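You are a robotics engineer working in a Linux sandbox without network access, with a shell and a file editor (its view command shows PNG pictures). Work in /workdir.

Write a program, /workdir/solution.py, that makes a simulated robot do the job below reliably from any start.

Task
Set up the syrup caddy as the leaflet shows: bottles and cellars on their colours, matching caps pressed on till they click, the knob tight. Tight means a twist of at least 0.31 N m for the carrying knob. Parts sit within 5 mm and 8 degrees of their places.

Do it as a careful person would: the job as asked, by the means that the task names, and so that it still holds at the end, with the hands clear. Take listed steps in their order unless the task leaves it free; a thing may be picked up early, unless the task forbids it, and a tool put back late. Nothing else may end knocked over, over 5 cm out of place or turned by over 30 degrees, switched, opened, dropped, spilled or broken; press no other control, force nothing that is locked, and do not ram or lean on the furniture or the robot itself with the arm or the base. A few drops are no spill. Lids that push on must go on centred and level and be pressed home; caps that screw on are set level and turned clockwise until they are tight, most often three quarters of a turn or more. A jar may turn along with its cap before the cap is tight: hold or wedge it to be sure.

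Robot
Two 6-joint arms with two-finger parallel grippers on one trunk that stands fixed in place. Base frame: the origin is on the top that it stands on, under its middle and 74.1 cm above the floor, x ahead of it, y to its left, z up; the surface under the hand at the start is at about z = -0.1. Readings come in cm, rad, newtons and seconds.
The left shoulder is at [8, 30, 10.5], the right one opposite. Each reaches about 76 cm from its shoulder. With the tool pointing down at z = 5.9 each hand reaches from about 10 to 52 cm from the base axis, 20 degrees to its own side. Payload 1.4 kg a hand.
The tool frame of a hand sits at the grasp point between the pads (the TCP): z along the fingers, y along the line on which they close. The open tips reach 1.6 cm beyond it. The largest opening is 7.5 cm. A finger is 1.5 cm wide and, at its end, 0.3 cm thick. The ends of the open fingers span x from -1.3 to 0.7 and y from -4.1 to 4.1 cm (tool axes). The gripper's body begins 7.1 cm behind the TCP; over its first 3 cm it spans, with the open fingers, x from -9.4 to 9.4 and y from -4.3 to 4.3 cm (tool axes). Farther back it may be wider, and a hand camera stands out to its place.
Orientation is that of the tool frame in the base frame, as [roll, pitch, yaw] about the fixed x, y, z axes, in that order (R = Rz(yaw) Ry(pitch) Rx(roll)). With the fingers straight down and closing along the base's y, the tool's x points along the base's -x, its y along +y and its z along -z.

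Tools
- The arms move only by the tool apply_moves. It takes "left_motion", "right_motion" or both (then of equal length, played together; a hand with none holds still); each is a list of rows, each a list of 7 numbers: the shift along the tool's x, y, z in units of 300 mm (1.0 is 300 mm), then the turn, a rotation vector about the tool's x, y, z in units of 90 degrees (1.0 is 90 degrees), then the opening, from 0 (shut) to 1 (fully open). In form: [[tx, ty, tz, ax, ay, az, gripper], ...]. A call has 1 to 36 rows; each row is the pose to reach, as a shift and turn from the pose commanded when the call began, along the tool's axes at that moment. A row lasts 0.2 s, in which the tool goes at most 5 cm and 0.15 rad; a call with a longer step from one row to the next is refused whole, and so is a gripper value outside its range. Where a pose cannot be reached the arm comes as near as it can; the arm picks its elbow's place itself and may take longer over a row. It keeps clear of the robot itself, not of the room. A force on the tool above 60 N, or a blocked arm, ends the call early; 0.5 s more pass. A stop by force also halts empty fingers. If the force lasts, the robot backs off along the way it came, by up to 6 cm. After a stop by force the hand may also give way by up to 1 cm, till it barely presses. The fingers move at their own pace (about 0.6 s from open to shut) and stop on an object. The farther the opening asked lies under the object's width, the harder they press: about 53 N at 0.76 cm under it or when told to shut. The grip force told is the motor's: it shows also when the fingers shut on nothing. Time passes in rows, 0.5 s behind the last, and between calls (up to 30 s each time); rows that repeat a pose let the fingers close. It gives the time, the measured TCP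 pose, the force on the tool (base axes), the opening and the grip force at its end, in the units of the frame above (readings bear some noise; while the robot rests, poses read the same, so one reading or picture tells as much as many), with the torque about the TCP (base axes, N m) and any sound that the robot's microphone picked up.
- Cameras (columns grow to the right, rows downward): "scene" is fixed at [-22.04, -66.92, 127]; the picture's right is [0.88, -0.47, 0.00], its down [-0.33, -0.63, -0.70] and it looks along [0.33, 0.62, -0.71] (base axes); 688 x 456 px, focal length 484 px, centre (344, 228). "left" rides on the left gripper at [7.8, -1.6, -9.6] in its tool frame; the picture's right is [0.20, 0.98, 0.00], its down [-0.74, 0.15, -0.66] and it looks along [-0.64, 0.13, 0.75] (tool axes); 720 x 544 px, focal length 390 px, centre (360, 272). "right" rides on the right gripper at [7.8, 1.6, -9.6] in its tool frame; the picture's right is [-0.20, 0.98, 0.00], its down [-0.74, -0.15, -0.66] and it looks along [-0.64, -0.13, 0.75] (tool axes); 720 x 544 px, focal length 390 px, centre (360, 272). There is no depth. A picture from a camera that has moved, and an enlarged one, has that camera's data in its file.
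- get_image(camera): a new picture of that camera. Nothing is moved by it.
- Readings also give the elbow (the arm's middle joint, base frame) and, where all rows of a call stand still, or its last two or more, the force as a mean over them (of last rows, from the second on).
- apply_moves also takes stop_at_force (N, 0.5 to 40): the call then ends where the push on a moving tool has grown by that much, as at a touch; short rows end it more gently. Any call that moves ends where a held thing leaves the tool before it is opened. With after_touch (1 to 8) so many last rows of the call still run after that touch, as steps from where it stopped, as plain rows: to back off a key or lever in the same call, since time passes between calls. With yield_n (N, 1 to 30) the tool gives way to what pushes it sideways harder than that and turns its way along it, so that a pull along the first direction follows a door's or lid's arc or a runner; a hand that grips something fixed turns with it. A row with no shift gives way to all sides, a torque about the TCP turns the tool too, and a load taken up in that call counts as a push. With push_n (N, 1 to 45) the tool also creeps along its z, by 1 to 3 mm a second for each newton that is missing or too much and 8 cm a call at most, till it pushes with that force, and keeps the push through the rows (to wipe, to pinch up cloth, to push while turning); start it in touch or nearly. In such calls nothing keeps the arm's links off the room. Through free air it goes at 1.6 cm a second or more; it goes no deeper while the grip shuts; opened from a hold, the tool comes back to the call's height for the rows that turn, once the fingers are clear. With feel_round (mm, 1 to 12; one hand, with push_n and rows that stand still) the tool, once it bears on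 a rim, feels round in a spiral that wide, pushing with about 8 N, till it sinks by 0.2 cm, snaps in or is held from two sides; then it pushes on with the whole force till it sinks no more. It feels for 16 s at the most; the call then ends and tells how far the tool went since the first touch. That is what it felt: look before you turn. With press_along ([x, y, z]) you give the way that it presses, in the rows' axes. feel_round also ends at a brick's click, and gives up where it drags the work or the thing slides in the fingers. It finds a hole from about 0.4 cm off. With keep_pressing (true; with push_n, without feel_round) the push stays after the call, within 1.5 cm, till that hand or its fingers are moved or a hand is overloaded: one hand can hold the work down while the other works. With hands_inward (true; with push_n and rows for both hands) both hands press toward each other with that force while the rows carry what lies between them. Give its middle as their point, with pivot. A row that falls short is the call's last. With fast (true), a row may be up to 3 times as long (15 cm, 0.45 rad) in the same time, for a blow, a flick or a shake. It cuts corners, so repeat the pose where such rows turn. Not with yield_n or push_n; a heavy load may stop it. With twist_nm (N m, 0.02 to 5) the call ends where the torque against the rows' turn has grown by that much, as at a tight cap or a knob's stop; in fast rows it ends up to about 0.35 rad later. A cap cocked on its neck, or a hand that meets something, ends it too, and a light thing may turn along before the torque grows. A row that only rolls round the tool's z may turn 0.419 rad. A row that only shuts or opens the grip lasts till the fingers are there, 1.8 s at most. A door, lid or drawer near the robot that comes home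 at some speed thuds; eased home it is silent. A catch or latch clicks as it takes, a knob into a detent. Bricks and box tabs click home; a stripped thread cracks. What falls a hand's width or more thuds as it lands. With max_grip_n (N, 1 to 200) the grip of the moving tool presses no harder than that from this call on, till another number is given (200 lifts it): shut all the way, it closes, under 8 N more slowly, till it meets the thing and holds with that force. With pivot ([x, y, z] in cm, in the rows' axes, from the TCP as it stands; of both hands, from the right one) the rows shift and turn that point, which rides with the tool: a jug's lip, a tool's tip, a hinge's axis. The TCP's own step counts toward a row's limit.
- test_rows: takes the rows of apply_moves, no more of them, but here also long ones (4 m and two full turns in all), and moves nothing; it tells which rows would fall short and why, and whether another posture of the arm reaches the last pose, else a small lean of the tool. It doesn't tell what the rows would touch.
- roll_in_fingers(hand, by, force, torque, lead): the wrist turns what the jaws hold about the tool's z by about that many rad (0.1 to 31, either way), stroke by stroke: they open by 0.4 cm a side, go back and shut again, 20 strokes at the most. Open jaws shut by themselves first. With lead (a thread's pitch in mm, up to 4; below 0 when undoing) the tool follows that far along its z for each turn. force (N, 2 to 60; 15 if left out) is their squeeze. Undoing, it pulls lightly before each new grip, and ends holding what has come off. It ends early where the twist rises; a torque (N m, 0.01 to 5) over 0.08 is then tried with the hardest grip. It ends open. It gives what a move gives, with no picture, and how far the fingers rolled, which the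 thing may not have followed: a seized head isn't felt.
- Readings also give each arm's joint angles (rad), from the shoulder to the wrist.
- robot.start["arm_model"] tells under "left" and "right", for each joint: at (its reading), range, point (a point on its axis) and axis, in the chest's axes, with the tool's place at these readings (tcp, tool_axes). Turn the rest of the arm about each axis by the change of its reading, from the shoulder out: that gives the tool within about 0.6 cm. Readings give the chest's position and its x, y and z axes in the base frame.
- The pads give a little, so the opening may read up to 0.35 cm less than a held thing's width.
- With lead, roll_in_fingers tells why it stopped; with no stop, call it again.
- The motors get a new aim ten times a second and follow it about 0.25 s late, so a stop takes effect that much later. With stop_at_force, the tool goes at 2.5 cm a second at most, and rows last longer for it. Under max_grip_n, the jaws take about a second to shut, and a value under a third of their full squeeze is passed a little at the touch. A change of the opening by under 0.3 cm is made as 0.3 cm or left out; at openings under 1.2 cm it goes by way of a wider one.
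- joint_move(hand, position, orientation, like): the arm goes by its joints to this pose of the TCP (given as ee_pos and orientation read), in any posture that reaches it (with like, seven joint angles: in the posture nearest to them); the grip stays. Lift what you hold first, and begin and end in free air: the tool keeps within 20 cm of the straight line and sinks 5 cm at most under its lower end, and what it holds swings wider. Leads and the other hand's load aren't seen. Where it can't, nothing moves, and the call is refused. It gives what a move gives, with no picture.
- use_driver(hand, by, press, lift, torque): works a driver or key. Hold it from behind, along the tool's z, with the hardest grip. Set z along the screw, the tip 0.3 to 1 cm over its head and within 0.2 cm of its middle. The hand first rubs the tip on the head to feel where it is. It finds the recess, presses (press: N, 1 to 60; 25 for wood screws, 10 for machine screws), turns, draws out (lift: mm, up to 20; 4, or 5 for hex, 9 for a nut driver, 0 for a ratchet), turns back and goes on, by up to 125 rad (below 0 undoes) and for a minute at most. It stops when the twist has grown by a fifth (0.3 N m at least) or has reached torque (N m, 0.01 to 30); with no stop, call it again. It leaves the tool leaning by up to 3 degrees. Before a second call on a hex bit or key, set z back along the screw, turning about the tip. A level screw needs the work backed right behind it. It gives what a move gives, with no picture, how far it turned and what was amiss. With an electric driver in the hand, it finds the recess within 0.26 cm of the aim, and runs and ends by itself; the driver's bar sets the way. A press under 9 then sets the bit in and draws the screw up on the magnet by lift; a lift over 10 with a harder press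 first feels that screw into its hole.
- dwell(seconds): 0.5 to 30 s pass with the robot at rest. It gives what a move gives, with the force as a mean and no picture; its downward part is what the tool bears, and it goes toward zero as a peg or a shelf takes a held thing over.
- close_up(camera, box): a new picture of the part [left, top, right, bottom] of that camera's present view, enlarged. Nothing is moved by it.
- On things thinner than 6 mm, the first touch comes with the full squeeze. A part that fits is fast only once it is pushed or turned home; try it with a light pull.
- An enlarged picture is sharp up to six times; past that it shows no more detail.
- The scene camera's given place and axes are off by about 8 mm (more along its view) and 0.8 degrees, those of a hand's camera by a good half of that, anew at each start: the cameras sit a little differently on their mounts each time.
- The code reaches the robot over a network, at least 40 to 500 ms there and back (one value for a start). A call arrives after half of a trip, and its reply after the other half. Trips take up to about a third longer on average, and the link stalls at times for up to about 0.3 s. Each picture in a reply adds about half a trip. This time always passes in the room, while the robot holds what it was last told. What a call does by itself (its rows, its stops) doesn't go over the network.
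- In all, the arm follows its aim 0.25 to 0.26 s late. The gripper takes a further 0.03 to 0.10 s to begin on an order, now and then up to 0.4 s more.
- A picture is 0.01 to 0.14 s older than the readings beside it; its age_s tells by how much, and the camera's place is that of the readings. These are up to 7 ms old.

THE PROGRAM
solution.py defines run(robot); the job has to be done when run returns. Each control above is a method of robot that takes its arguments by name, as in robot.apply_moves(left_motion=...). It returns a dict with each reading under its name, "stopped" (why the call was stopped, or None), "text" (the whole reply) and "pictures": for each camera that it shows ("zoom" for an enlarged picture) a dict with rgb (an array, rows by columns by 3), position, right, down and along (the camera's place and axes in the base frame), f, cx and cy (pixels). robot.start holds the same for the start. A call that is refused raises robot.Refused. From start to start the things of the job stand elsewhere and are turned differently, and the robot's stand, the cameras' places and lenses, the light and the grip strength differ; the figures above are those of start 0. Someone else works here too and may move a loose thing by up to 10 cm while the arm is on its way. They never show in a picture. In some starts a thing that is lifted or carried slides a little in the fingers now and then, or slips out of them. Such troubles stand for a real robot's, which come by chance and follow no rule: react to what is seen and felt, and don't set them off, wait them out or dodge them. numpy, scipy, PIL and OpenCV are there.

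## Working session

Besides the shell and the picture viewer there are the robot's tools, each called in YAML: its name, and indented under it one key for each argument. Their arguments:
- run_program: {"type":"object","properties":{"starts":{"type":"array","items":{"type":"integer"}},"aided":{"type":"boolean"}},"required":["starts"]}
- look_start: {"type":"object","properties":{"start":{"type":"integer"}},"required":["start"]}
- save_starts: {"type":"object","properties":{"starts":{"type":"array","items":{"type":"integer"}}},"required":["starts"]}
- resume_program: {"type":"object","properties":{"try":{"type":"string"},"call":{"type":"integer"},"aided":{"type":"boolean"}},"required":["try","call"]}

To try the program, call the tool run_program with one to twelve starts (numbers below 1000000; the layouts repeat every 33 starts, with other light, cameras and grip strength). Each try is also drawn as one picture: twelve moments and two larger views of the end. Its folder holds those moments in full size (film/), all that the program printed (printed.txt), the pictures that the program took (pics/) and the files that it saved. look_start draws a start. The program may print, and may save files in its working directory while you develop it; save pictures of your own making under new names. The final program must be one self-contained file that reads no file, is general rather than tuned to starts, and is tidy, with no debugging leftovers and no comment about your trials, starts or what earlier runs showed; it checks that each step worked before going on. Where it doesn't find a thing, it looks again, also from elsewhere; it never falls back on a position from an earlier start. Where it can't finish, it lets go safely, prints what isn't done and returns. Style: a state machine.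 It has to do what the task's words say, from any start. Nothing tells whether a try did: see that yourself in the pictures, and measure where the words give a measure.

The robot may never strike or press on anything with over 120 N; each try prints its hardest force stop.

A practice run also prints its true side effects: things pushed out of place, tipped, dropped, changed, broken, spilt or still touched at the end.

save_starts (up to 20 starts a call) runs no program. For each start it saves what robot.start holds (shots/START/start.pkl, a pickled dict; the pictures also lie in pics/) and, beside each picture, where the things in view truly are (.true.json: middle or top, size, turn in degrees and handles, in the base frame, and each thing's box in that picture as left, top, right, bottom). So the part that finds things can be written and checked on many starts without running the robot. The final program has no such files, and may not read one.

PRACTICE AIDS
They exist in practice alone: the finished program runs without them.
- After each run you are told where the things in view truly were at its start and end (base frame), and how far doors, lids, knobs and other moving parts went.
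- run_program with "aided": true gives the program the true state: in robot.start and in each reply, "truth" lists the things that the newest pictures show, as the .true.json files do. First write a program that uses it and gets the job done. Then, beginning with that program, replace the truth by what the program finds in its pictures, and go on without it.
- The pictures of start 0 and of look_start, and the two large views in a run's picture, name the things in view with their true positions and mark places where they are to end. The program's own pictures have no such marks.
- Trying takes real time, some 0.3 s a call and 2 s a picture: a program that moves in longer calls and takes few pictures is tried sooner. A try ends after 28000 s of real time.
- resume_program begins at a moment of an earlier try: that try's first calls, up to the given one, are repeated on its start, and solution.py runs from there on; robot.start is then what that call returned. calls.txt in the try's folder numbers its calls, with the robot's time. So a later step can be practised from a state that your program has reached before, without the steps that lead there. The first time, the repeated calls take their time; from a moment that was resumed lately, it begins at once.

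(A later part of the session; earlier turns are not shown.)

```bash
cd /workdir/dev; cat p2_vision.py p3_calib.py
```

```text
from p1_shapes import *  # DEV


# ------------------------------------------------------------------ vision

def camera_pose(picture):
    T = shift(*picture["position"])
    u, _, vt = np.linalg.svd(np.array([picture[axis] for axis in ("right", "down", "along")]).T)
    T[:3, :3] = u @ vt
    return T


class Fit:
    """A shape's pose in a camera's frame, and how well the picture bears it out."""

    def __init__(self, pose, seen=0, quality=0.0, rows=None):
        self.pose, self.seen, self.quality = pose, seen, quality
        self.rows = rows    # its evidence: six weighted equations for a small change of the pose


class View:
    """A picture, and the fitting of shapes to its edges. Poses here are in the camera's frame."""

    def __init__(self, picture):
        self.rgb = picture["rgb"]
        self.f, self.centre = picture["f"], np.array([picture["cx"], picture["cy"]]) - 0.5
        self.size = np.array(self.rgb.shape[1::-1])
        self.layers = {}

    def layer(self, blur):
        if blur not in self.layers:
            self.layers[blur] = cv2.GaussianBlur(self.rgb.astype(np.float32), (0, 0), blur)
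        return self.layers[blur]

    def project(self, points):
        return points[..., :2] / np.maximum(points[..., 2:], 0.1) * self.f + self.centre

    def free(self, blocker):
        """A mask of the picture that is 1 where the blocker does not hide the view."""
        u, v = np.meshgrid(*[np.arange(3.5, size, 8) for size in self.size])
        rays = np.c_[(np.c_[u.ravel(), v.ravel()] - self.centre) / self.f, np.ones(u.size)]
        mask = self.visible(40 * rays, [blocker]).reshape(u.shape).astype(np.float32)
        return cv2.resize(cv2.erode(mask, np.ones((3, 3))), tuple(self.size))

    def inside(self, uv, border=3):
        return ((uv > border) & (uv < self.size - 1 - border)).all(-1)

    def sample(self, uv, blur=0.8):
        flat = uv.reshape(-1, uv.shape[-2], 2).astype(np.float32)
        colours = cv2.remap(self.layer(blur), flat, None, cv2.INTER_LINEAR, borderMode=cv2.BORDER_REPLICATE)
        return colours.reshape(uv.shape[:-1] + (3,))

    def visible(self, points, blockers, own=None):
        """Which of these points show; own is the (shape, pose) that they lie on."""
        clear = self.inside(self.project(points)) & (points[:, 2] > 2)
        for shape, pose, grow in list(blockers) + ([(*own, -0.06)] if own else []):
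            if clear.any():
                local = inverse(pose)
                clear[clear] = ~shape.hides(local[:3, 3], apply(local, points[clear]), grow)
        return clear

    def outline(self, shape, pose, blockers):
        rows = shape.outline(inverse(pose)[:3, 3])
        return rows[self.visible(apply(pose, rows[:, :3]), blockers, (shape, pose))]

    def trace(self, rows, pose):
        """The edge points in the picture, with their directions along and across."""
        uv = self.project(apply(pose, rows[:, :3]))
        along = unit(self.project(apply(pose, rows[:, :3] + 0.01 * rows[:, 3:6])) - uv)
        across = along[..., ::-1] * (-1, 1)
        outward = self.project(apply(pose, rows[:, :3] + 0.01 * rows[:, 6:9])) - uv
        return uv, along, across * np.where((across * outward).sum(-1) < 0, -1, 1)[..., None]

    @staticmethod
    def contrast(inner, outer, tint):
        step = inner - outer
        return np.where(tint.any(-1), (step * tint).sum(-1), np.sqrt((step * step).sum(-1)))

    def search(self, shape, pose, blockers, offsets, step):
        """The poses among pose @ offsets (about step cm apart) whose edges agree best with the picture."""
        rows = self.outline(shape, pose, blockers)
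        if len(rows) < 8:
            return [pose]
        rows = rows[np.linspace(0, len(rows) - 1, min(len(rows), 90)).astype(int)]
        pixels = step * self.f / np.linalg.norm(apply(pose, shape.middle))
        blur = 0.8 * 2 ** int(np.clip(np.round(np.log2(pixels / 2.0)), 0, 3))
        poses = pose @ offsets
        _, along, across = self.trace(rows, pose)
        uv = self.project(apply(poses, rows[:, :3]))
        inner, outer, ahead, behind = (self.sample(uv + d * blur, blur) for d in (-across, across, along, -along))
        normal, tangent = self.contrast(inner, outer, rows[:, 9:]), np.linalg.norm(ahead - behind, axis=-1)
        floor = 2.0 + 0.03 * (inner + outer).sum(-1) / 3
        score = (np.maximum(normal - 0.7 * tangent, 0) / (np.abs(normal) + floor) * self.inside(uv)).mean(1)
        best = []
        for _ in range(3):
            k = score.argmax()
            best.append(poses[k])
            score[np.abs(uv - uv[k]).max((1, 2)) < 2.2 * pixels] = -1
        return best

    def find_edges(self, rows, pose, reach):
        """The strongest edge within reach pixels of each point."""
        uv, along, across = self.trace(rows, pose)
        steps = np.arange(-reach - 1, reach + 1.1, 0.5)
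        line = uv[:, None] + steps[:, None] * across[:, None]
        before, middle, after = (self.sample(line + k * along[:, None]) for k in (-1.2, 0, 1.2))
        colour = (before + middle + after) / 3
        strength = self.contrast(colour[:, :-2], colour[:, 2:], rows[:, None, 9:])
        steps = steps[1:-1]
        peak = (strength[:, 1:-1] >= strength[:, :-2]) & (strength[:, 1:-1] >= strength[:, 2:])
        k = (np.sqrt(np.maximum(strength[:, 1:-1], 0)) * peak * np.exp(-0.5 * (steps[1:-1] / reach) ** 2)).argmax(1) + 1
        i = np.arange(len(k))
        a, b, c = strength[i, k - 1], strength[i, k], strength[i, k + 1]
        offset = steps[k] + 0.5 * np.clip(0.5 * (a - c) / np.minimum(a - 2 * b + c, -1e-6), -1, 1)
        sideways = np.linalg.norm(after[i, k + 1] - before[i, k + 1], axis=1) / 2.4
        clean = peak[i, k - 1] & (b > 2.5 + 0.02 * colour[i, k + 1].mean(1)) & (b > 1.7 * sideways)
        return uv + offset[:, None] * across, across, clean

    def fit(self, shape, pose, blockers, covariance, expected=None, reach=4.0):
        """Refine a pose on the edges; the covariance tells how far it may lie from the expected one."""
        expected = pose if expected is None else expected
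        scale = self.f / np.linalg.norm(apply(pose, shape.middle))
        noise = 0.45 + 0.008 * scale
        prior = np.zeros((7, 7))
        prior[:6, :6], prior[6, 6] = np.linalg.inv(covariance), (0.5 * noise) ** -2
        swell = 0.0
        for stage, window in enumerate((reach * noise * 1.6, 4.0 * noise, 3.0 * noise)):
            if stage < 2:
                rows = self.outline(shape, pose, blockers)
            if len(rows) < 8:
                return Fit(pose)
            edge, across, clean = self.find_edges(rows, pose, window)
            for _ in range(3):
                points = apply(pose, rows[:, :3])
                miss = ((self.project(points) - edge) * across).sum(1) + swell
                pull = np.c_[across, -(across * points[:, :2]).sum(1) / points[:, 2]] * self.f / points[:, 2:]
                pull = pull @ pose[:3, :3]
                slope = np.c_[pull, np.cross(rows[:, :3], pull), np.ones(len(rows))]
                weight = clean / (1 + (miss / (0.25 * window)) ** 2) / noise ** 2
                state = np.r_[to_vector(inverse(expected) @ pose), swell]
                change = -np.linalg.solve(slope.T @ (weight[:, None] * slope) + prior,
                                          slope.T @ (weight * miss) + prior @ state)
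                pose, swell = pose @ from_vector(change[:6]), swell + change[6]
        miss += slope @ change
        matched = clean & (np.abs(miss) < 1.3 * noise)
        system = np.c_[slope[:, 6], slope[:, :6], miss] * np.sqrt(weight)[:, None]
        system = np.vstack([system, np.r_[1, np.zeros(6), swell] * np.sqrt(prior[6, 6])])
        quality = matched.mean() / shape.crisp * min(1.0, self.painted(shape, pose, blockers) / 0.5)
        return Fit(pose, len(rows), quality, np.linalg.qr(system, mode="r")[1:7, 1:])

    def locate(self, shape, pose, blockers, covariance, offsets, step):
        """Search round a pose, then refine the best candidates."""
        fits = [self.fit(shape, start, blockers, covariance, pose)
                for start in self.search(shape, pose, blockers, offsets, step)]
        most = max(fit.seen for fit in fits)
        return max(fits, key=lambda fit: fit.quality * min(1.0, fit.seen / (0.8 * most + 1)))

    def painted(self, shape, pose, blockers):
        """The share of the shape's painted faces that shows the right colour."""
        hits = []
        for paint, points, normals in shape.faces:
            points = apply(pose, points[(unit(inverse(pose)[:3, 3] - points) * normals).sum(1) > 0.33] + 0.01 * UP)
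            points = points[self.visible(points, blockers, (shape, pose))]
            if len(points):
                hits.extend(has_paint(self.sample(self.project(points)[None]), paint)[0])
        return np.mean(hits) if len(hits) > 4 else 1.0


def has_paint(rgb, paint):
    hue, saturation, value = np.moveaxis(cv2.cvtColor(rgb / 255, cv2.COLOR_RGB2HSV), -1, 0)
    middle, tolerance, least = PAINT[paint]
    return (np.abs(wrap(hue - middle, 360)) < tolerance) & (saturation > least) & (value > 0.1)


def grid(step, x=0.0, y=0.0, z=0.0, pitch=0.0, yaw=0.0, lever=5.0, about=(0, 0, 0)):
    """Pose offsets up to these bounds, about step cm apart for points at the lever's distance."""
    axes = [np.arange(-np.floor(bound / size + 0.5), np.floor(bound / size + 0.5) + 1) * size
            for bound, size in zip((x, y, z, 0, pitch, yaw), [step] * 3 + [step / lever] * 3)]
    offsets = from_vector(np.stack(np.meshgrid(*axes), -1).reshape(-1, 6))
    return shift(*about) @ offsets @ inverse(shift(*about))
from p2_vision import *  # DEV


# ------------------------------------------------------------- calibration

class ArmModel:
    """Where an arm's tool and camera truly are for given motor readings; z = 0 is the table top."""

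    # Joint offsets, camera mount, arm base, sag per N m and play: what to expect, and how surely.
    USUAL = np.r_[np.zeros(14), 0.2, np.r_[0, -0.8, 0, 0.05, 0.11, 0.22, 1.1, -0.08, 0, 0, 0, -0.04, -0.03] * DEG]
    DOUBT = np.r_[np.r_[0.5, 0.4, 0.8, 2.5, 1.5, 3.0] * DEG, [0.6] * 3, [0.45 * DEG] * 3, [0.7] * 3, [0.45 * DEG] * 3,
                  np.r_[0.03, 0.05, 0.12, 0.35, [0.03] * 6] * DEG]

    def __init__(self, start, hand):
        self.chain = Chain(start, hand)
        self.mount = inverse(read_pose(start, hand)) @ camera_pose(start["pictures"][hand])
        self.errors = self.USUAL.copy()

    def load(self, q):
        """The torques (N m) that the arm's own weight puts on its joints."""
        frames = self.chain.frames(q)
        at = [frame[..., :3, 3] for frame in frames]
        centres = [(at[k] + at[k + 1]) / 2 for k in range(3)] + [at[3], apply(frames[4], (-3.6, 0, -9))]
        torque = np.zeros(np.shape(q))
        for k, axis in enumerate((1, 1, 1, 0)):
            for mass, centre in zip((1.5, 1.0, 0.47, 0.4, 0.6)[k:], centres[k:]):
                torque[..., k + 1] += (np.cross(centre - at[k], -0.0981 * mass * UP) * frames[k][..., :3, axis]).sum(-1)
        return torque

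    def bend(self, q, lag, errors):
        """How far the joints truly are from their readings."""
        sag = np.zeros(errors.shape[:-1] + (6,))
        sag[..., 1:5] = errors[..., 18:22]
        return errors[..., :6] + sag * self.load(q) + errors[..., 22:28] * np.tanh(lag / 0.002)

    def base(self, errors):
        return shift(*self.chain.foot) @ from_vector(errors[..., 12:18]) @ shift(*-self.chain.foot)

    def frames(self, q, lag=0.0):
        base = self.base(self.errors)
        return [base @ frame for frame in self.chain.frames(q + self.bend(q, lag, self.errors))]

    def tool(self, q, lag=0.0):
        return self.frames(q, lag)[-1]

    def eye(self):
        """The camera in the tool frame."""
        return self.mount @ from_vector(self.errors[6:12])

    def joints_for(self, T):
        """The readings at which the tool is truly at T."""
        true = self.chain.solve(inverse(self.base(self.errors)) @ T)
        return true - self.bend(true - self.errors[:6], 0.0, self.errors)

    def room(self, q):
        return np.minimum(self.chain.room(q), self.chain.room(q + self.errors[:6]))

    def cameras(self, q, lag):
        """The camera's poses at these readings, and how they move with each of the errors."""
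        errors = self.errors + np.vstack([np.zeros(28), 1e-5 * np.eye(28)])
        q, lag = q[:, None], lag[:, None]
        poses = (self.base(errors) @ self.chain.forward(q + self.bend(q, lag, errors))
                 @ self.mount @ from_vector(errors[:, 6:12]))
        return poses[:, 0], small_vector(inverse(poses[:, :1]) @ poses[:, 1:]).swapaxes(1, 2) / 1e-5


class Landmark:
    """The place of a thing for as long as it rests."""

    def __init__(self, pose, covariance):
        self.pose, self.expected, self.covariance = pose, pose, covariance


class Shot:
    """A hand camera's picture, with the arm's readings and the landmarks found in it."""

    def __init__(self, picture, model, aim, opening):
        self.view, self.model, self.opening = View(picture), model, round(opening, 1)
        self.q = model.chain.solve(camera_pose(picture) @ inverse(model.mount))
        self.lag = aim - self.q
        self.sightings = {}
        self.slip = np.eye(4)   # how the camera stood off the calibration in this one picture

    def camera(self):
        return self.model.tool(self.q, self.lag) @ self.model.eye()

    def own_hand(self):
        return hand_shape(self.opening), inverse(self.model.eye()), 0.2

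    def correction(self):
        """Takes true poses near this view to those that the calibration will report there."""
        return self.camera() @ inverse(self.camera() @ self.slip)


class Calibration:
    """Adjusts both arms' errors and the landmarks to all that the hand cameras have seen."""

    VIEW_NOISE = spread(0.04, 0.08)
    SHAPE_NOISE = spread(0.015, 0.1)

    def __init__(self, start):
        self.models = {hand: ArmModel(start, hand) for hand in HANDS}
        self.shots = []
        self.adjust(robust=False)

    def soften(self, fit):
        """A fit's evidence, less the part that flaws of the shape could account for."""
        slope = fit.rows[:, :6]
        return np.linalg.solve(np.linalg.cholesky(np.eye(6) + slope @ self.SHAPE_NOISE @ slope.T), fit.rows)

    def add(self, shot, fits):
        """fits maps landmarks to their fits in the shot."""
        if fits and not shot.sightings:
            self.shots.append(shot)
        shot.sightings.update({mark: [inverse(fit.pose), self.soften(fit), 1.0] for mark, fit in fits.items()})
        for k in range(3 if fits else 0):
            self.adjust(robust=k > 1)

    def doubt(self, shot, mark):
        """The covariance of a landmark's pose as this shot should show it."""
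        cameras, motions = shot.model.cameras(shot.q[None], shot.lag[None])
        by_camera = -adjoint(inverse(mark.pose) @ cameras[0])
        slope = np.zeros((6, len(self.covariance)))
        slope[:, self.columns[shot.model]] = by_camera @ motions[0]
        rest = by_camera @ self.VIEW_NOISE @ by_camera.T
        if mark in self.columns:
            slope[:, self.columns[mark]] = np.eye(6)
        else:
            rest = rest + mark.covariance
        return slope @ self.covariance @ slope.T + rest

    def surprise(self, fit, pose, covariance):
        """How unlikely (chi squared) a fit is for a thing that was expected at the pose."""
        rows = self.soften(fit)
        off = rows[:, :6] @ to_vector(inverse(fit.pose) @ pose) + rows[:, 6]
        return off @ np.linalg.solve(np.eye(6) + rows[:, :6] @ covariance @ rows[:, :6].T, off)

    def adjust(self, robust):
        marks = list(dict.fromkeys(mark for shot in self.shots for mark in shot.sightings))
        self.columns = {model: np.arange(28) + 28 * k for k, model in enumerate(self.models.values())}
        self.columns.update({mark: np.arange(6) + 56 + 6 * k for k, mark in enumerate(marks)})
        size = 56 + 6 * len(marks)
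        normal, gradient, slips = np.zeros((size, size)), np.zeros(size), []
        for mark in marks:
            cols, sureness = self.columns[mark], np.linalg.inv(mark.covariance)
            normal[np.ix_(cols, cols)] = sureness
            gradient[cols] = sureness @ to_vector(inverse(mark.expected) @ mark.pose)
        for model in self.models.values():
            own, shots = self.columns[model], [shot for shot in self.shots if shot.model is model]
            normal[own, own] = model.DOUBT ** -2
            gradient[own] = (model.errors - model.USUAL) / model.DOUBT ** 2
            if not shots:
                continue
            cameras, motions = model.cameras(np.array([s.q for s in shots]), np.array([s.lag for s in shots]))
            for shot, camera, motion in zip(shots, cameras, motions):
                by_camera, by_marks, miss = self.linearise(camera, shot.sightings, robust)
                system = np.c_[by_camera @ motion, by_marks, miss]
                weighted = np.linalg.solve(np.eye(len(miss)) + by_camera @ self.VIEW_NOISE @ by_camera.T, system)
                cols = np.concatenate([own] + [self.columns[mark] for mark in shot.sightings])
                normal[np.ix_(cols, cols)] += system[:, :-1].T @ weighted[:, :-1]
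                gradient[cols] += system[:, :-1].T @ weighted[:, -1]
                slips.append((shot, cols, -self.VIEW_NOISE @ by_camera.T @ weighted))
        self.covariance = np.linalg.inv(normal)
        change = -self.covariance @ gradient
        for model in self.models.values():
            model.errors = model.errors + change[self.columns[model]]
        for mark in marks:
            mark.pose = mark.pose @ from_vector(change[self.columns[mark]])
        for shot, cols, slip in slips:
            shot.slip = from_vector(slip @ np.r_[change[cols], 1])

    def linearise(self, camera, sightings, robust):
        count = 6 * len(sightings)
        by_camera, by_marks, miss = np.zeros((count, 6)), np.zeros((count, count)), np.zeros(count)
        unturn = inverse(camera)
        for k, (mark, sighting) in enumerate(sightings.items()):
            unfit, rows, _ = sighting
            pose = unturn @ mark.pose
            off = rows[:, :6] @ small_vector(unfit @ pose) + rows[:, 6]
            slope = -rows[:, :6] @ adjoint(inverse(pose))
            if robust:
                misfit = off @ np.linalg.solve(np.eye(6) + slope @ self.VIEW_NOISE @ slope.T, off)
                sighting[2] = (1 + misfit / 15) ** -0.5
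            part = slice(6 * k, 6 * k + 6)
            by_camera[part], by_marks[part, part], miss[part] = (sighting[2] * x for x in (slope, rows[:, :6], off))
        return by_camera, by_marks, miss
```

```bash
cd /workdir/dev; cat p4_scene.py p5_arm.py
```

```text
from p3_calib import *  # DEV


# --------------------------------------------------------------- the scene

class Thing:
    """One part of the caddy. Its landmark is None while it is held or not found."""

    def __init__(self, name, shape, rest=TRAY_FLOOR, unevenness=(0.03, 0.15)):
        self.name, self.shape, self.rest, self.unevenness = name, shape, rest, unevenness
        self.rim = TRAY_RIMS[not name.endswith(("cap", "bottle", "cellar"))]
        self.mark, self.placed = None, False

    @property
    def pose(self):
        return self.mark.pose

    def rests_at(self, pose, shifted, turned, unevenness=None):
        """From now on it is expected at the pose, give or take so many cm and degrees on the level."""
        height, lean = unevenness or self.unevenness
        self.mark = Landmark(pose, spread((shifted, shifted, height), (lean, lean, turned)))


def make_things():
    """The caddy's base, its plate and the other parts, the easiest to tell apart first."""
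    return ([Thing("caddy", caddy_shape(), BASE_HEIGHT, (0.02, 0.05)),
             Thing("guide plate", plate_shape(), TRAY_RIBS, (0.25, 2.0))]
            + [Thing(colour + " cap", cap_shape(colour)) for colour in PAINT]
            + [Thing(colour + " bottle", bottle_shape(colour)) for colour in PAINT]
            + [Thing("knob", knob_shape()), Thing("sign", sign_shape(), unevenness=(0.05, 2.0)),
               Thing("short spacer", spacer_shape(SHORT_SPACER)), Thing("long spacer", spacer_shape(LONG_SPACER)),
               Thing("black cellar", cellar_shape()), Thing("white cellar", cellar_shape())])


class Chart:
    """What several shots show on level planes over the table."""

    STEP, CORNER, SIZE = 0.17, np.array([8.0, -66.0]), (330, 750)

    def __init__(self, shots):
        self.shots, self.maps = [(shot, shot.view.free(shot.own_hand())) for shot in shots], {}
        self.xy = np.moveaxis(np.indices(self.SIZE), 0, -1) * self.STEP + self.CORNER

    def blur(self, image, cm):
        return cv2.GaussianBlur(image, (0, 0), cm / self.STEP)

    def ring_response(self, image, r):
        """How well the image's edges run round each point at this radius."""
        dy, dx = np.gradient(self.blur(image, 0.7 * self.STEP), axis=(0, 1))
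        power = (dx * dx + dy * dy).sum(-1) + (1.5 + 0.007 * image.sum(-1)) ** 2
        offset = np.arange(-int(r / self.STEP) - 2, int(r / self.STEP) + 3)
        place = offset[None] + 1j * offset[:, None]
        ring = np.exp(-(np.abs(place) - r / self.STEP) ** 2 / 0.8)
        ring = ring / ring.sum() * np.exp(2j * np.angle(place))
        return (cv2.filter2D((dx * dx - dy * dy).sum(-1) / power, -1, ring.real)
                + cv2.filter2D(2 * (dx * dy).sum(-1) / power, -1, ring.imag))

    def response(self, image, paint, r):
        if paint in PAINT:
            return has_paint(image, paint).astype(np.float32)
        if paint:
            grey = image.mean(-1)
            return np.clip(3 * (grey - self.blur(grey, 0.6)) / (grey + 30), 0, 1)
        return self.ring_response(image, r)

    def clue_map(self, clue):
        if clue not in self.maps:
            paint, r, z = clue
            total, weights = np.zeros((2,) + self.SIZE, np.float32)
            for shot, free in self.shots:
                camera = shot.camera()
                xy = self.xy + r * unit(camera[:2, 3] - self.xy) if paint and r else self.xy
                unturn = inverse(camera)
                points = xy @ unturn[:3, :2].T + unturn[:3, 2] * z + unturn[:3, 3]
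                uv = shot.view.project(points).astype(np.float32)
                pixel = (points * points).sum(-1) / (shot.view.f * max(camera[2, 3] - z, 1.0))
                weight = cv2.remap(free, uv, None, cv2.INTER_LINEAR) * np.minimum(0.15 / pixel, 1) ** 2
                if weight.max() < 0.1:
                    continue
                part = ndimage.find_objects((weight > 0.03).astype(int))[0]
                image = shot.view.sample(uv[part])
                if min(image.shape[:2]) > 8:
                    total[part] += weight[part] * cv2.dilate(self.response(image, paint, r), np.ones((3, 3)))
                    weights[part] += weight[part]
            mean = total / (weights + 0.15)
            if paint:
                mean = self.blur(mean ** 2, 0.2) - self.blur(mean ** 2, 2.0) if r else self.blur(mean ** 2, 0.7)
            self.maps[clue] = mean
        return self.maps[clue]

    def candidates(self, shape, z, taken, count=8):
        """The most likely poses of a shape that stands at this height, outside the taken circles."""
        best, heading = np.full(self.SIZE, -1.0, np.float32), np.zeros(self.SIZE)
        for yaw in np.arange(0, max(shape.symmetry, 0.01), 3 * DEG):
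            score = 0
            for (paint, r, height), at in shape.clues:
                row, column = apply(turn(2, yaw), at)[:2] / self.STEP
                score += cv2.warpAffine(self.clue_map((paint, r, round(z + height, 2))),
                                        np.array([[1, 0, -column], [0, 1, -row]]), self.SIZE[::-1])
            heading[score > best], best = yaw, np.maximum(best, score)
        poses = []
        for centre, radius in taken:
            best[np.linalg.norm(self.xy - centre, axis=-1) < radius] = -1
        for _ in range(count):
            k = np.unravel_index(best.argmax(), self.SIZE)
            if best[k] > 0.12 * len(shape.clues):
                poses.append(shift(*self.xy[k], z) @ turn(2, heading[k]))
            best[np.linalg.norm(self.xy - self.xy[k], axis=-1) < 1.5] = -1
        return poses


class Scene:
    """The things on the table, kept up to date from the shots."""

    GOOD = 0.55     # the share of a shape's edges that has to show

    def __init__(self, start):
        self.calibration = Calibration(start)
        things = make_things()
        self.things = {thing.name: thing for thing in things}
        self.caddy, self.plate = things[:2]
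        self.caddy.placed, self.caddy.rim = True, None

    def resting(self):
        return [thing for thing in self.things.values() if thing.mark]

    def missing(self):
        return [thing for thing in self.things.values() if not thing.mark]

    def assembly(self):
        return [thing for thing in self.resting() if thing.placed]

    def blockers(self, shot, skip=None, extra=()):
        unturn = inverse(shot.camera())
        return [shot.own_hand(), *extra] + [(thing.shape, unturn @ thing.pose, 0.12)
                                            for thing in self.resting() if thing is not skip]

    def unhidden(self, eye, points):
        """Which points are not behind any thing; points within a thing count as its own."""
        clear = np.ones(len(points), bool)
        for thing in self.resting():
            local = apply(inverse(thing.pose), np.vstack([points, eye]))
            clear &= ~thing.shape.hides(local[-1], local[:-1], 0.0) | (thing.shape.distance(local[:-1]) < 0.05)
        return clear

    def match(self, shot, thing, pose, covariance, reach, extra=(), rise=0.0):
        """Fit a thing near a pose (in the table's frame); None if too little of it can show there."""
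        view, shape = shot.view, thing.shape
        pose = inverse(shot.camera()) @ pose
        distance = np.linalg.norm(apply(pose, shape.middle))
        if distance > 55 or not view.inside(view.project(apply(pose, shape.corners))).any():
            return None
        blockers = self.blockers(shot, thing, extra)
        if len(view.outline(shape, pose, blockers)) < 30:
            return None
        step = max(2.0 * distance / view.f, reach / 8)
        yaw = min(3 * np.sqrt(covariance[5, 5]), 0.2) if shape.symmetry else 0
        offsets = grid(step, reach, reach, rise, yaw=yaw, lever=shape.high[0])
        fit = view.locate(shape, pose, blockers, covariance, offsets, step)
        return fit if fit.seen >= 25 else None

    def observe(self, shot, things=None, extra=()):
        """Find known things in a shot and learn from them; gives the fits of those that should show."""
        fits, accepted = {}, {}
        for thing in self.resting() if things is None else things:
            doubt = self.calibration.doubt(shot, thing.mark)
            reach = np.clip(2.5 * np.sqrt(doubt[0, 0] + doubt[1, 1]) + 0.2, 0.35, 1.5)
            fit = self.match(shot, thing, thing.pose, doubt + spread((0.15, 0.15, 0.02), 0.15), reach, extra)
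            if fit is None:
                continue
            fits[thing] = fit
            if fit.quality > self.GOOD:
                expected = inverse(shot.camera()) @ thing.pose
                moved = np.linalg.norm((inverse(expected) @ fit.pose)[:2, 3]) > 0.2
                if moved and self.calibration.surprise(fit, expected, doubt) > 30:
                    trace("renewed", thing.name, (inverse(expected) @ fit.pose)[:3, 3], fit.quality)  # DEV
                    if fit.quality < 0.7 or fit.seen < 50:
                        continue
                    thing.rests_at(thing.pose, 0.5, 3)
                accepted[thing.mark] = fit
        self.calibration.add(shot, accepted)
        return fits

    def support(self, thing, pose, shots):
        """How well the shots bear out that the thing is at about this pose, and the pose they give."""
        height, lean = thing.unevenness
        covariance = spread((0.5, 0.5, height + 0.15), (lean + 0.5, lean + 0.5, 3))
        fits = [(shot, self.match(shot, thing, pose, covariance, 0.6)) for shot in shots]
        fits = [(shot.camera() @ fit.pose, fit) for shot, fit in fits if fit]
        weights = np.array([fit.seen * fit.quality ** 3 for _, fit in fits])
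        if weights.sum() < 1:
            return 0.0, pose
        mean = weights @ np.array([to_vector(inverse(pose) @ place) for place, _ in fits]) / weights.sum()
        score = weights.sum() / (sum(fit.seen * fit.quality ** 2 for _, fit in fits) + 10)
        return score, pose @ from_vector(mean)

    def find(self, thing, chart, heights=None):
        """Search the chart for a thing; gives its pose or None."""
        taken = [(other.pose[:2, 3], other.shape.high[1] + min(thing.shape.high[1], 1.0))
                 for other in self.resting() if other is not thing and not (other.placed and thing.placed)]
        shots = [shot for shot, _ in chart.shots]
        results = [(0.0, None, 0.0)]
        for z in heights or [thing.rest]:
            for pose in chart.candidates(thing.shape, z, taken):
                if results[-1][0] < 0.72:
                    results.append((*self.support(thing, pose, shots), z))
        trace("find", thing.name, [(round(float(r[0]), 2), r[1][:2, 3].round(1).tolist()) for r in results[1:]])  # DEV
        score, pose, z = max(results, key=lambda result: result[0])
        return upright(pose, z) if score > self.GOOD else None

    def sight_caddy(self, shot):
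        """Find the bare caddy in one shot, however poorly the arm is known, and learn from it."""
        caddy, view, camera = self.caddy, shot.view, shot.camera()
        best = Fit(None)
        for pose in Chart([shot]).candidates(caddy.shape, BASE_HEIGHT, [], 3):
            fit = Fit(inverse(camera) @ pose)
            for reach in (22, 12, 5):
                fit = view.fit(caddy.shape, fit.pose, [shot.own_hand()], spread(3, 8), reach=reach)
            best = fit if fit.seen >= 100 and fit.quality > best.quality else best
        trace("sight caddy", best.quality, best.seen)  # DEV
        if best.quality < 0.65 or lean_of(camera @ best.pose) > 15 * DEG:
            return False
        if not caddy.mark or self.calibration.surprise(best, inverse(camera) @ caddy.pose,
                                                       self.calibration.doubt(shot, caddy.mark)) > 30:
            trace("new caddy mark", (camera @ best.pose)[:3, 3])  # DEV
            caddy.rests_at(upright(camera @ best.pose, BASE_HEIGHT), 5, 15)
        self.calibration.add(shot, {caddy.mark: best})
        return True

    def brightness(self, thing, shots):
        """How light the near side of a cellar looks."""
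        levels = []
        for shot in shots:
            camera = shot.camera()
            bearing = np.arctan2(*(camera[:2, 3] - thing.pose[:2, 3])[::-1])
            side = [(1.55 * np.cos(bearing + a), 1.55 * np.sin(bearing + a), z)
                    for a in (-0.6, -0.3, 0, 0.3, 0.6) for z in (1.5, 2.5, 3.5, 4.5)]
            points = apply(inverse(camera), thing.pose[:3, 3] + side)
            points = points[shot.view.visible(points, self.blockers(shot, thing))]
            if len(points):
                levels.extend(shot.view.sample(shot.view.project(points)[None])[0].mean(1))
        return np.median(levels) if levels else np.nan

    def search_table(self, things, shots):
        """Search the shots for things that are not known, and learn from those that are found."""
        chart, found = Chart(shots), []
        for thing in things:
            pose = self.find(thing, chart)
            if pose is not None:
                thing.rests_at(pose, 0.4, 3)
                found.append(thing)
        dark, light = self.things["black cellar"], self.things["white cellar"]
        if (dark in found or light in found) and all(cellar.mark and not cellar.placed for cellar in (dark, light)):
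            if self.brightness(dark, shots) > self.brightness(light, shots):
                dark.mark, light.mark = light.mark, dark.mark
            trace("cellars", [self.brightness(t, shots) for t in (dark, light) if t.mark])  # DEV
        for shot in shots:
            self.observe(shot, found)

    def unsettle(self, shifted=0.15, turned=1.0, motion=np.eye(4)):
        """The caddy was touched: it and all on it may have moved a little, or by this motion."""
        for thing in self.assembly():
            thing.rests_at(motion @ thing.pose, shifted, turned, None if thing is self.caddy else (0.05, 0.5))
from p4_scene import *  # DEV


# ---------------------------------------------------------------- the arms

class Trouble(Exception):
    """A step did not work; the job looks at the table again and goes on from what it finds."""


class Arm:
    """Moves one arm by its joint angles, and knows what it holds."""

    ROW_UNITS = np.r_[[30.0] * 3, [np.pi / 2] * 3]
    STIFFNESS = np.array([80.0, 80.0, 80.0, 5.0, 5.0, 5.0])    # N m per rad
    SIDESTEP = np.array([0.6, 0, 0, 0, 0.8, 0.8]) * DEG        # takes up the friction of the level joints

    def __init__(self, robot, hand, model):
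        self.robot, self.hand, self.model, self.chain = robot, hand, model, model.chain
        self.reply = robot.start
        self.aim, self.aim_known = self.joints(), False
        self.opening = FULL_OPENING
        self.load, self.load_pose = None, None      # the thing in the fingers, and its pose in the tool frame

    def joints(self):
        return self.chain.solve(read_pose(self.reply, self.hand))

    def lag(self):
        return self.aim - self.joints()

    def tool(self):
        return self.model.tool(self.joints(), self.lag())

    def width(self):
        return self.reply[self.hand + "_gripper_width"]

    def force(self):
        return np.array(self.reply[self.hand + "_force"])

    def shoot(self):
        picture = self.robot.get_image(camera=self.hand)["pictures"][self.hand]
        keep(self, picture)  # DEV
        return Shot(picture, self.model, self.aim, self.width())

    def play(self, path, **options):
        """Command these joint angles, a row each; False if the robot ended the motion early."""
        path = np.clip(path, self.chain.low + 0.003, self.chain.high - 0.003)
        while len(path):
            moves = to_vector(inverse(self.chain.forward(self.aim)) @ self.chain.forward(path[:36]))
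            count = np.argmax(np.r_[np.linalg.norm(moves[:, 3:], axis=1) > 2.7, True])
            rows = np.c_[moves[:count] / self.ROW_UNITS, np.full(count, self.opening / FULL_OPENING)]
            self.reply = self.robot.apply_moves(**{self.hand + "_motion": rows.tolist()}, **options)
            heard(self)  # DEV
            if self.reply["stopped"]:
                self.aim, self.aim_known = self.joints(), False
                return False
            self.aim, path = path[count - 1], path[count:]
        return True

    def rows(self, nodes, pace):
        """Rows from the present aim through the nodes, at most pace cm a row, easing in and out."""
        nodes = np.vstack([self.aim, nodes])
        at = np.linspace(0, len(nodes) - 1, 8 * len(nodes) - 7)
        dense = np.array([np.interp(at, np.arange(len(nodes)), joint) for joint in nodes.T]).T
        poses = self.chain.forward(dense)
        moves = to_vector(inverse(poses[:-1]) @ poses[1:])
        length = np.maximum(np.linalg.norm(moves[:, :3], axis=1), 30 * np.linalg.norm(moves[:, 3:], axis=1)) + 1e-6
        gone = np.cumsum(length) - length / 2
        pace = np.minimum(np.repeat(np.broadcast_to(pace, len(nodes) - 1), 8), 4.0)
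        rows = np.r_[0, np.cumsum(length / np.minimum(pace, np.sqrt(0.1 + 2 * np.minimum(gone, length.sum() - gone))))]
        ticks = np.linspace(0, rows[-1], int(rows[-1]) + 2)[1:]
        return np.array([np.interp(ticks, rows, joint) for joint in dense.T]).T

    def move(self, nodes, pace):
        if not self.play(self.rows(nodes, pace)):
            raise Trouble(self.reply["stopped"])

    def line(self, T, start, end):
        """The joint angles along a vertical line, from so far above T to so far above it."""
        return self.model.joints_for(shift(z=np.linspace(start, end, int(abs(end - start)) + 2)) @ T)

    def rise(self, height, pace=1.5):
        """Go straight up from the present aim, as far as the joints allow."""
        path = self.line(self.model.tool(self.aim), 0, height)
        path = path + self.aim - path[0]
        allowed = np.cumprod(self.chain.room(path[1:]) > min(0.005, self.chain.room(self.aim))).sum()
        self.move(path[:allowed + 1], pace)

    def restate_aim(self):
        """After a stop the robot's aim is not known exactly: give it anew, in free air."""
        q = np.clip(self.joints(), self.chain.low + 0.03, self.chain.high - 0.03)
        T = self.chain.forward(q)
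        self.reply = self.robot.joint_move(hand=self.hand, position=T[:3, 3].tolist(),
                                           orientation=Rotation.from_matrix(T[:3, :3]).as_euler("xyz").tolist(),
                                           like=self.reply[self.hand + "_joint angles"])
        heard(self)  # DEV
        self.aim, self.aim_known = q, not self.reply["stopped"]

    def miss(self, T, point):
        return apply(self.tool(), point) - apply(T, point)

    def settle(self, T, point, tolerance, tries=5):
        """Come down to T, always the same way, till the point on the tool is where it should be on the level."""
        path = self.line(T, 0.7, 0)
        lag = np.clip(self.lag(), -0.1, 0.1)
        for k in range(tries):
            miss = self.miss(T, point)
            trace("   settle", miss, self.lag() / DEG)  # DEV
            if np.hypot(*miss[:2]) < tolerance and abs(miss[2]) < 0.2:
                break
            lag = lag + (self.lag() - lag) / max(k, 1) * (k > 0)
            self.move(np.vstack([path[0] + self.SIDESTEP, path[-1]]) + lag, (0.7, 0.3))

    def open(self, opening):
        self.opening, self.load = min(opening, FULL_OPENING), None
        self.play([self.aim])

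    def shut(self, force):
        self.opening = 0.0
        self.play([self.aim] * 3, max_grip_n=force)
```

```bash
cd /workdir/dev; cat p6_plan.py; cat x1.py
```

```text
from p5_arm import *  # DEV


# ---------------------------------------------------------------- planning

class Step:
    """One part of the leaflet: its seat in the frame of the part that takes it, and how it gets there."""

    def __init__(self, name, mate, seat, gates, play, grips, slide=0.0, stroke=0):
        self.name, self.mate, self.seat = name, mate, shift(*seat)
        # The heights over the seat at which it meets its mate, and at which it has only so much play.
        self.mouth, self.gate, self.play = gates[0] - seat[2], gates[-1] - seat[2], play
        self.grips = grips      # height and width of each way to hold it, and the side if that matters
        self.slide = slide      # how far it may slide down the post by itself
        self.stroke = stroke    # degrees that the hand must be able to turn it on its seat


POST = (POST_TOP, POST_SHOULDER)
SYRUPS = ("green", "blue", "red", "yellow")
STEPS = [
    Step("short spacer", "caddy", (0, 0, 0), POST, 0.06, [(1.6, 2.6), (2.1, 2.6)], slide=7.0),
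    Step("guide plate", "caddy", (0, 0, SHORT_SPACER), POST, 0.04, [(2.0, 2.6)], slide=4.0),
    *[Step(colour + " cellar", "guide plate", (*SPOTS[colour], -SHORT_SPACER), [PLATE_THICKNESS], 0.12,
           [(4.9, 3.0), (6.6, 2.7)]) for colour in ("black", "white")],
    Step("long spacer", "caddy", (0, 0, SHORT_SPACER + PLATE_HUB), POST, 0.06, [(4.5, 2.6)], slide=2.0),
    Step("knob", "caddy", (0, 0, KNOB_SEAT), [POST_TOP], 0.06, [(2.7, 3.6)], stroke=60),
    *[Step(colour + " bottle", "guide plate", (*SPOTS[colour], -SHORT_SPACER), [PLATE_THICKNESS], 0.1,
           [(6.0, 4.6), (9.1, 2.9)]) for colour in SYRUPS],
    *[Step(colour + " cap", colour + " bottle", (0, 0, CAP_SEAT), [BOTTLE_HEIGHT], 0.08, [(1.2, 3.8), (1.6, 3.8)])
      for colour in SYRUPS],
    Step("sign", "caddy", (0, SLOT_Y, 0), [SLOT_TOP], 0.08, [(6.2, 0.4, 0), (6.2, 6.0, 90)]),
]

PAD = np.array([-0.25, 0.0, 0.8])   # the point between the pads, in the tool frame, where things are held
HOVER = 1.0                         # how far over its first gate a part is lined up
SLACK = 1.5                         # how much wider than a part the fingers open


def grip_pose(height, yaw, tilt):
    """The tool in the frame of an upright thing that it holds at this height."""
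    return shift(z=height) @ hand_turn(yaw, tilt) @ shift(*-PAD)


class Grasp:
    """How an arm takes a part and sets it in: the tool's poses in the part's frame and in its seat's."""

    def __init__(self, score, arm, width, taking, setting, clear, slide):
        self.score, self.arm, self.width, self.taking, self.setting = score, arm, width, taking, setting
        self.clear = clear      # the rise that takes the open fingers clear of the part
        self.slide = slide      # the height over the seat at which the fingers have to let go


class Planner:
    """Finds postures and paths that keep clear of the things, the other arm and what stands round them."""

    FAR = 4.0       # clearances beyond this are all alike
    STANDS = np.array([(0, 0, 2, 7), (6, 30, 2, 7), (6, -30, 2, 7), (6, 30, 10, 6), (6, -30, 10, 6)])

    def __init__(self, scene, arms, start):
        self.scene, self.arms = scene, arms
        self.random = np.random.default_rng(0)
        self.views = {arm: View(start["pictures"][arm.hand]) for arm in arms}
        # Until the table is surveyed the hands stay high and near: planes, with the allowed side positive.
        self.walls = np.array([(0, 0, 1, -16.5), (-1, 0, 0, 42), (0, -1, 0, 46), (0, 1, 0, 48)], float)
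        self.trays = []

    def fence(self):
        """Keep to the room over the things: the leaflet stands behind them, and anything may lie beside them."""
        things = self.scene.resting()
        spots = {thing: apply(thing.pose, thing.shape.corners)[:, :2] for thing in things}
        everything = np.vstack(list(spots.values()))
        behind = [np.r_[-x, -y, 0.36, 2.5 - offset] / 1.06 for x, y, offset in ConvexHull(everything).equations if x > 0.8]
        self.walls = np.array(behind + [(0, -1, 0, max(46, everything[:, 1].max() + 14)),
                                        (0, 1, 0, max(48, 16 - everything[:, 1].min()))])
        self.trays = [(ConvexHull(np.vstack(group)).equations, rim) for rim in TRAY_RIMS
                      if (group := [spots[thing] for thing in things if thing.rim == rim])]

    def ground(self, points):
        """How high the ground may be: a tray's floor among its things, its rim round them, cloths farther out."""
        heights = [np.interp((points[:, :2] @ edges[:, :2].T + edges[:, 2]).max(1), (0.1, 0.7, 5, 12),
                             (TRAY_FLOOR, rim, rim, 5)) for edges, rim in self.trays]
        return np.min(heights, 0) if heights else 0.0

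    def links(self, frames):
        """Spheres along the arm's links, the upper arm's first."""
        at = [frame[..., None, :3, 3] for frame in frames[:4]]
        return np.concatenate([at[k] + np.linspace(1 / n, 1, n)[:, None] * (at[k + 1] - at[k])
                               for k, n in enumerate((5, 6, 2))], -2)

    def hand(self, arm, opening):
        """Spheres (x, y, z, radius) that cover the hand with its motor and camera, in the tool frame."""
        camera = apply(arm.model.mount, (0, 0, -1.1))
        skin = hand_shape(round(opening, 1)).skin()
        return np.vstack([np.linspace((-4.4, 0, -10, 2.9), (-4.4, 0, -17.5, 2.9), 4), np.r_[camera, 1.9],
                          np.linspace((-1.5, 0, -12, 1), np.r_[camera, 1], 6), np.c_[skin, np.zeros(len(skin))]])

    def spheres(self, arm, q):
        """A few large spheres round a whole arm."""
        frames = arm.model.frames(q)
        hand = np.array([(-4.4, 0, -7.5, 7.5), (-1, 0, -1.5, 5.5), (3, 0, -11, 3.5), (8.6, 0, -10.5, 3.7)])
        links = self.links(frames)
        return np.vstack([np.c_[links, np.full(len(links), 4.5)], np.c_[apply(frames[4], hand[:, :3]), hand[:, 3]]])

    def clearance(self, arm, q, opening=None, ignore=()):
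        """The least gap round the arm at each of these joint angles; with an opening given, the hand is empty."""
        local = self.hand(arm, max(arm.width(), arm.opening) if opening is None else opening)
        if arm.load and opening is None:
            skin = apply(arm.load_pose, arm.load.shape.skin())
            local = np.vstack([local, np.c_[skin, np.zeros(len(skin))]])
        frames = arm.model.frames(np.reshape(q, (-1, 6)))
        points = np.concatenate([apply(frames[4], local[:, :3]), self.links(frames)[:, 5:]], 1)
        radii = np.r_[local[:, 3], np.full(8, 3.8)]
        gaps = np.minimum(((points @ self.walls[:, :3].T + self.walls[:, 3]).min(-1) - radii).min(1), self.FAR)
        low, high = (points - radii[:, None]).min(1) - self.FAR, (points + radii[:, None]).max(1) + self.FAR

        def narrow(lowest, highest, distance):
            poses = np.flatnonzero(((low < highest) & (high > lowest)).all(1))
            reach = (radii + self.FAR)[:, None]
            pose, point = np.nonzero(((points[poses] < highest + reach) & (points[poses] > lowest - reach)).all(-1))
            if len(pose):
                np.minimum.at(gaps, poses[pose], distance(points[poses[pose], point]) - radii[point])

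        narrow(np.full(3, -99), np.array([99, 99, 3]), lambda p: p[:, 2] - self.ground(p) + 0.6)
        others = [self.spheres(other, other.aim) + (0, 0, 0, 2) for other in self.arms
                  if other is not arm and other not in ignore]
        for *centre, radius in np.vstack([self.STANDS] + others):
            narrow(np.subtract(centre, radius), np.add(centre, radius),
                   lambda p: np.linalg.norm(p - centre, axis=1) - radius)
        for thing in self.scene.resting():
            if thing not in ignore:
                corners = apply(thing.pose, thing.shape.corners)
                narrow(corners.min(0), corners.max(0), lambda p: thing.shape.distance(apply(inverse(thing.pose), p)))
        return gaps.reshape(np.shape(q)[:-1])

    def route(self, arm, goal):
        """Joint angles from the arm's aim to the goal, and the clearance at each; None if there is no way."""
        nodes, checked = np.array([arm.aim, goal]), {}
        ends = self.clearance(arm, nodes)
        for count in (0, 40, 80, 160):
            blend = self.random.uniform(-0.2, 1.2, (count, 1)).clip(0, 1)
            scatter = self.random.normal((0, -0.2, -0.05, -0.1, 0, 0), (0.15, 0.25, 0.25, 0.25, 0.1, 0.15), (count, 6))
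            vias = (1 - blend) * arm.aim + blend * goal + scatter * self.random.uniform(0.1, 1.3, (count, 1))
            vias = np.clip(vias, arm.chain.low + 0.08, arm.chain.high - 0.08)
            nodes = np.vstack([nodes, vias[self.clearance(arm, vias) > 2.2]]) if count else nodes
            lengths = np.linalg.norm((nodes[:, None] - nodes) * JOINT_LEVERS, axis=-1)
            costs = lengths + 3
            while True:
                for (a, b), leg in checked.items():
                    costs[a, b] = costs[a, b] if leg else 0
                before = dijkstra(costs, indices=0, return_predecessors=True)[1]
                order = [1]
                while before[order[0]] >= 0:
                    order.insert(0, before[order[0]])
                legs = list(zip(order, order[1:]))
                if not legs or len(checked) > 2 * count + 1:
                    break
                if all(leg in checked for leg in legs):
                    return [np.concatenate(part) for part in zip(*[checked[leg] for leg in legs])]
                a, b = next(leg for leg in legs if leg not in checked)
                path = np.linspace(nodes[a], nodes[b], int(lengths[a, b] / 1.5) + 2)[1:]
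                away = np.linalg.norm((path[:, None] - nodes[:2]) * JOINT_LEVERS, axis=-1)
                gaps = self.clearance(arm, path)
                needed = np.minimum((np.minimum(0.8 * ends, ends - 0.1) + 0.1 * away).min(1), 2.0)
                checked[a, b] = (path, gaps) if (gaps >= needed).all() else None
        return None

    def try_travel(self, arm, goal):
        route = self.route(arm, goal)
        if route:
            arm.move(route[0], np.clip(1.3 * ndimage.minimum_filter1d(route[1], 3), 1.0, 4.0))
        return bool(route)

    def travel(self, arm, goal):
        if not self.try_travel(arm, goal):
            raise Trouble("there is no free way for the %s arm" % arm.hand)

    def park(self, arm):
        """Draw the arm back and swing it out of the other one's way."""
        outward = np.sign(arm.chain.foot[1]) * np.linspace(80, -20, 11) * DEG
        poses = shift(*arm.chain.foot) @ turn(2, outward) @ shift(19, 0, 23) @ hand_turn(0, 25 * DEG)
        postures = arm.chain.solve(poses)
        posture = postures[np.minimum(self.clearance(arm, postures), 2.5).argmax()]
        if np.abs(posture - arm.aim).max() > 0.01:
            self.travel(arm, posture)

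    def sight(self, arm, cameras, points, distance):
        """How well each camera pose shows each point, as far as the hand leaves the view free."""
        view, local = self.views[arm], apply(inverse(cameras), points)
        free = view.free((hand_shape(round(arm.width(), 1)), inverse(arm.model.eye()), 0.4))
        uv = np.clip(view.project(local), 0, view.size - 1).astype(int)
        shown = free[uv[..., 1], uv[..., 0]] * view.inside(uv, 15)
        away = np.linalg.norm(local, axis=-1)
        steep = (cameras[:, None, 2, 3] - points[:, 2]) / away
        return shown * np.minimum(distance / away, 1) ** 2 * np.clip(steep / 0.7, 0, 1) ** 2

    def look(self, arm, points, weights, distance, earlier=()):
        """Take a shot of as much of the points as can be, from another side than the earlier shots."""
        postures = self.random.uniform((-1.9, -1.2, 0.5, 0.6, -1.0, -1.9), (1.9, 1.0, 2.6, 1.45, 1.0, 1.9), (90000, 6))
        tools = arm.chain.forward(postures + arm.model.errors[:6])
        within = ((tools[:, :, 3] @ self.walls.T).min(1) > 3.5) & (np.abs(tools[:, 2, 3] - 19) < 11)
        postures, cameras = postures[within], tools[within] @ arm.model.mount
        merit = 1 - 0.0012 * np.linalg.norm((postures - arm.aim) * JOINT_LEVERS, axis=1)
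        for shot in earlier:
            apart = (cameras - shot.camera()) ** 2
            merit *= 1 - 0.35 * (np.exp(-apart[:, :, 3].sum(1) / 200) + np.exp(-apart[:, :, :3].sum((1, 2)) / 2))
        some = points[self.random.choice(len(points), 24, p=weights / weights.sum())]
        order = np.argsort(-merit * self.sight(arm, cameras, some, distance).sum(1))[:300]
        order = order[(self.clearance(arm, postures[order]) > 2.2) & (arm.model.room(postures[order]) > 0.03)][:25]
        cameras = arm.model.tool(postures[order]) @ arm.model.eye()
        scores = [merit[k] * (sight * self.scene.unhidden(camera[:3, 3], points)) @ weights
                  for k, camera, sight in zip(order, cameras, self.sight(arm, cameras, points, distance))]
        for k in np.argsort(scores)[::-1][:3]:
            if scores[k] > 0 and self.try_travel(arm, postures[order[k]]):
                return arm.shoot()
        return None

    def rate(self, arm, poses, heights, opening, thing):
        """How well the open hand can stand at each height over each pose."""
        q = arm.model.joints_for(shift(z=heights) @ poses[..., None, :, :])
        room = arm.model.room(q)
        gaps, usable = np.full(room.shape, -9.0), room.min(-1) > 0.02
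        if usable.any():
            gaps[usable] = self.clearance(arm, q[usable], opening, [thing, *self.arms])
        return (np.interp(gaps, (-9, 0.2, 0.3, 0.7, 1.5), (-99, -10, -2, -0.4, 0)) + 3 * np.minimum(room - 0.12, 0)
                - 0.3 * np.abs(q[..., 4]) - 0.04 * np.abs(q[..., 5]))

    def grasps(self, step, thing):
        """The workable ways to take a thing and set it on its seat, the best first."""
        seat, found = self.scene.things[step.mate].pose @ step.seat, []
        tilts = np.arange(-8, 50, 4) * DEG
        for arm, (rank, (height, width, *side)) in itertools.product(self.arms, enumerate(step.grips)):
            if rank and max([grasp.score for grasp in found], default=-9) > -0.6:
                continue
            yaws = (side[0] + np.array([0, 180]) if side else np.arange(0, 360, 7.5)) * DEG
            grips = grip_pose(height, yaws, tilts[:, None])
            clear = thing.shape.high[2] - height + 2.0
            heights = np.linspace(0, step.mouth + HOVER, int(step.mouth / 1.5) + 3)
            taking = self.rate(arm, thing.pose @ grips, np.linspace(0, clear, 4), width + SLACK, thing).min(-1)
            if taking.max() < -5:
                continue
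            setting = self.rate(arm, seat @ grips, heights, width + SLACK, thing)
            setting = np.minimum.accumulate(setting[..., ::-1], -1)[..., ::-1] - 0.08 * heights
            setting = setting[..., heights <= step.slide]
            slides, setting = heights[setting.argmax(-1)], setting.max(-1)
            setting = np.min([np.roll(setting, k, 1) for k in range(int(step.stroke / 7.5) + 1)], 0)
            scores = taking[:, :, None] + setting[:, None, :] - np.abs(tilts - 10 * DEG)[:, None, None]
            if thing.shape.symmetry:
                scores -= 99 * (np.abs(wrap(yaws[:, None] - yaws, thing.shape.symmetry)) > 0.01)
            t, a, b = np.unravel_index(scores.argmax(), scores.shape)
            found.append(Grasp(scores[t, a, b] - 0.6 * rank, arm, width, grips[t, a], grips[t, b], clear, slides[t, b]))
            found[-1].note = (arm.hand, rank, round(found[-1].score, 2), 'tilt', round(tilts[t] / DEG), 'take %.2f set %.2f slide %.1f' % (taking[t, a], setting[t, b], slides[t, b]))  # DEV
        return sorted((grasp for grasp in found if grasp.score > -6), key=lambda grasp: -grasp.score)

def experiment(job,label):
    job.pick(); job.line_up(); checkpoint(job,'insert')
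    arm,step=job.arm,job.step; foot=arm.load_pose[:3,3]; T=job.target; lp=arm.load_pose
    def show(tag):
        K=arm.tool()@lp
        trace(tag,'foot',arm.miss(T,foot),'yaw',wrap(yaw_of(K)-yaw_of(T@lp))/DEG,'lean',K[:2,2]/DEG,'F',arm.force(),'M',arm.reply[arm.hand+'_ft_torque'],'lag',arm.lag()/DEG,'w',arm.width())
    arm.settle(shift(z=step.gate+.35)@T,foot,.04,3); lag=arm.lag(); h=step.gate+.35
    while h>-.8:
        arm.move(arm.line(T,h,h-.3)+lag,.2); h-=.3; show('down %.2f'%h)
        if arm.miss(T,foot)[2]-h>.6: break
    arm.shoot(); trace(true_of('knob'),true_of('caddy'))
    A=shift(*apply(T,foot))
    arm.shut(200); show('grip')
    def arc(a,b,z): return arm.model.joints_for(shift(z=z)@A@turn(2,np.linspace(a,b,9)*DEG)@inverse(A)@T)
    for k in range(12):
        z=arm.miss(T,foot)[2]
        ok=arm.play(arm.rows(arc(0,-60,z-.5),2.5),twist_nm=.5); show('stroke %d %s'%(k,ok))
        arm.shoot(); trace(true_of('knob'),true_of('caddy'))
        if not ok: break
        z=arm.miss(T,foot)[2]; arm.move(arc(-60,-60,z),1)
        arm.open(5.2); arm.move(arc(-60,0,z),4); arm.shut(200); show('regrip')
        checkpoint(job,'insert')
```

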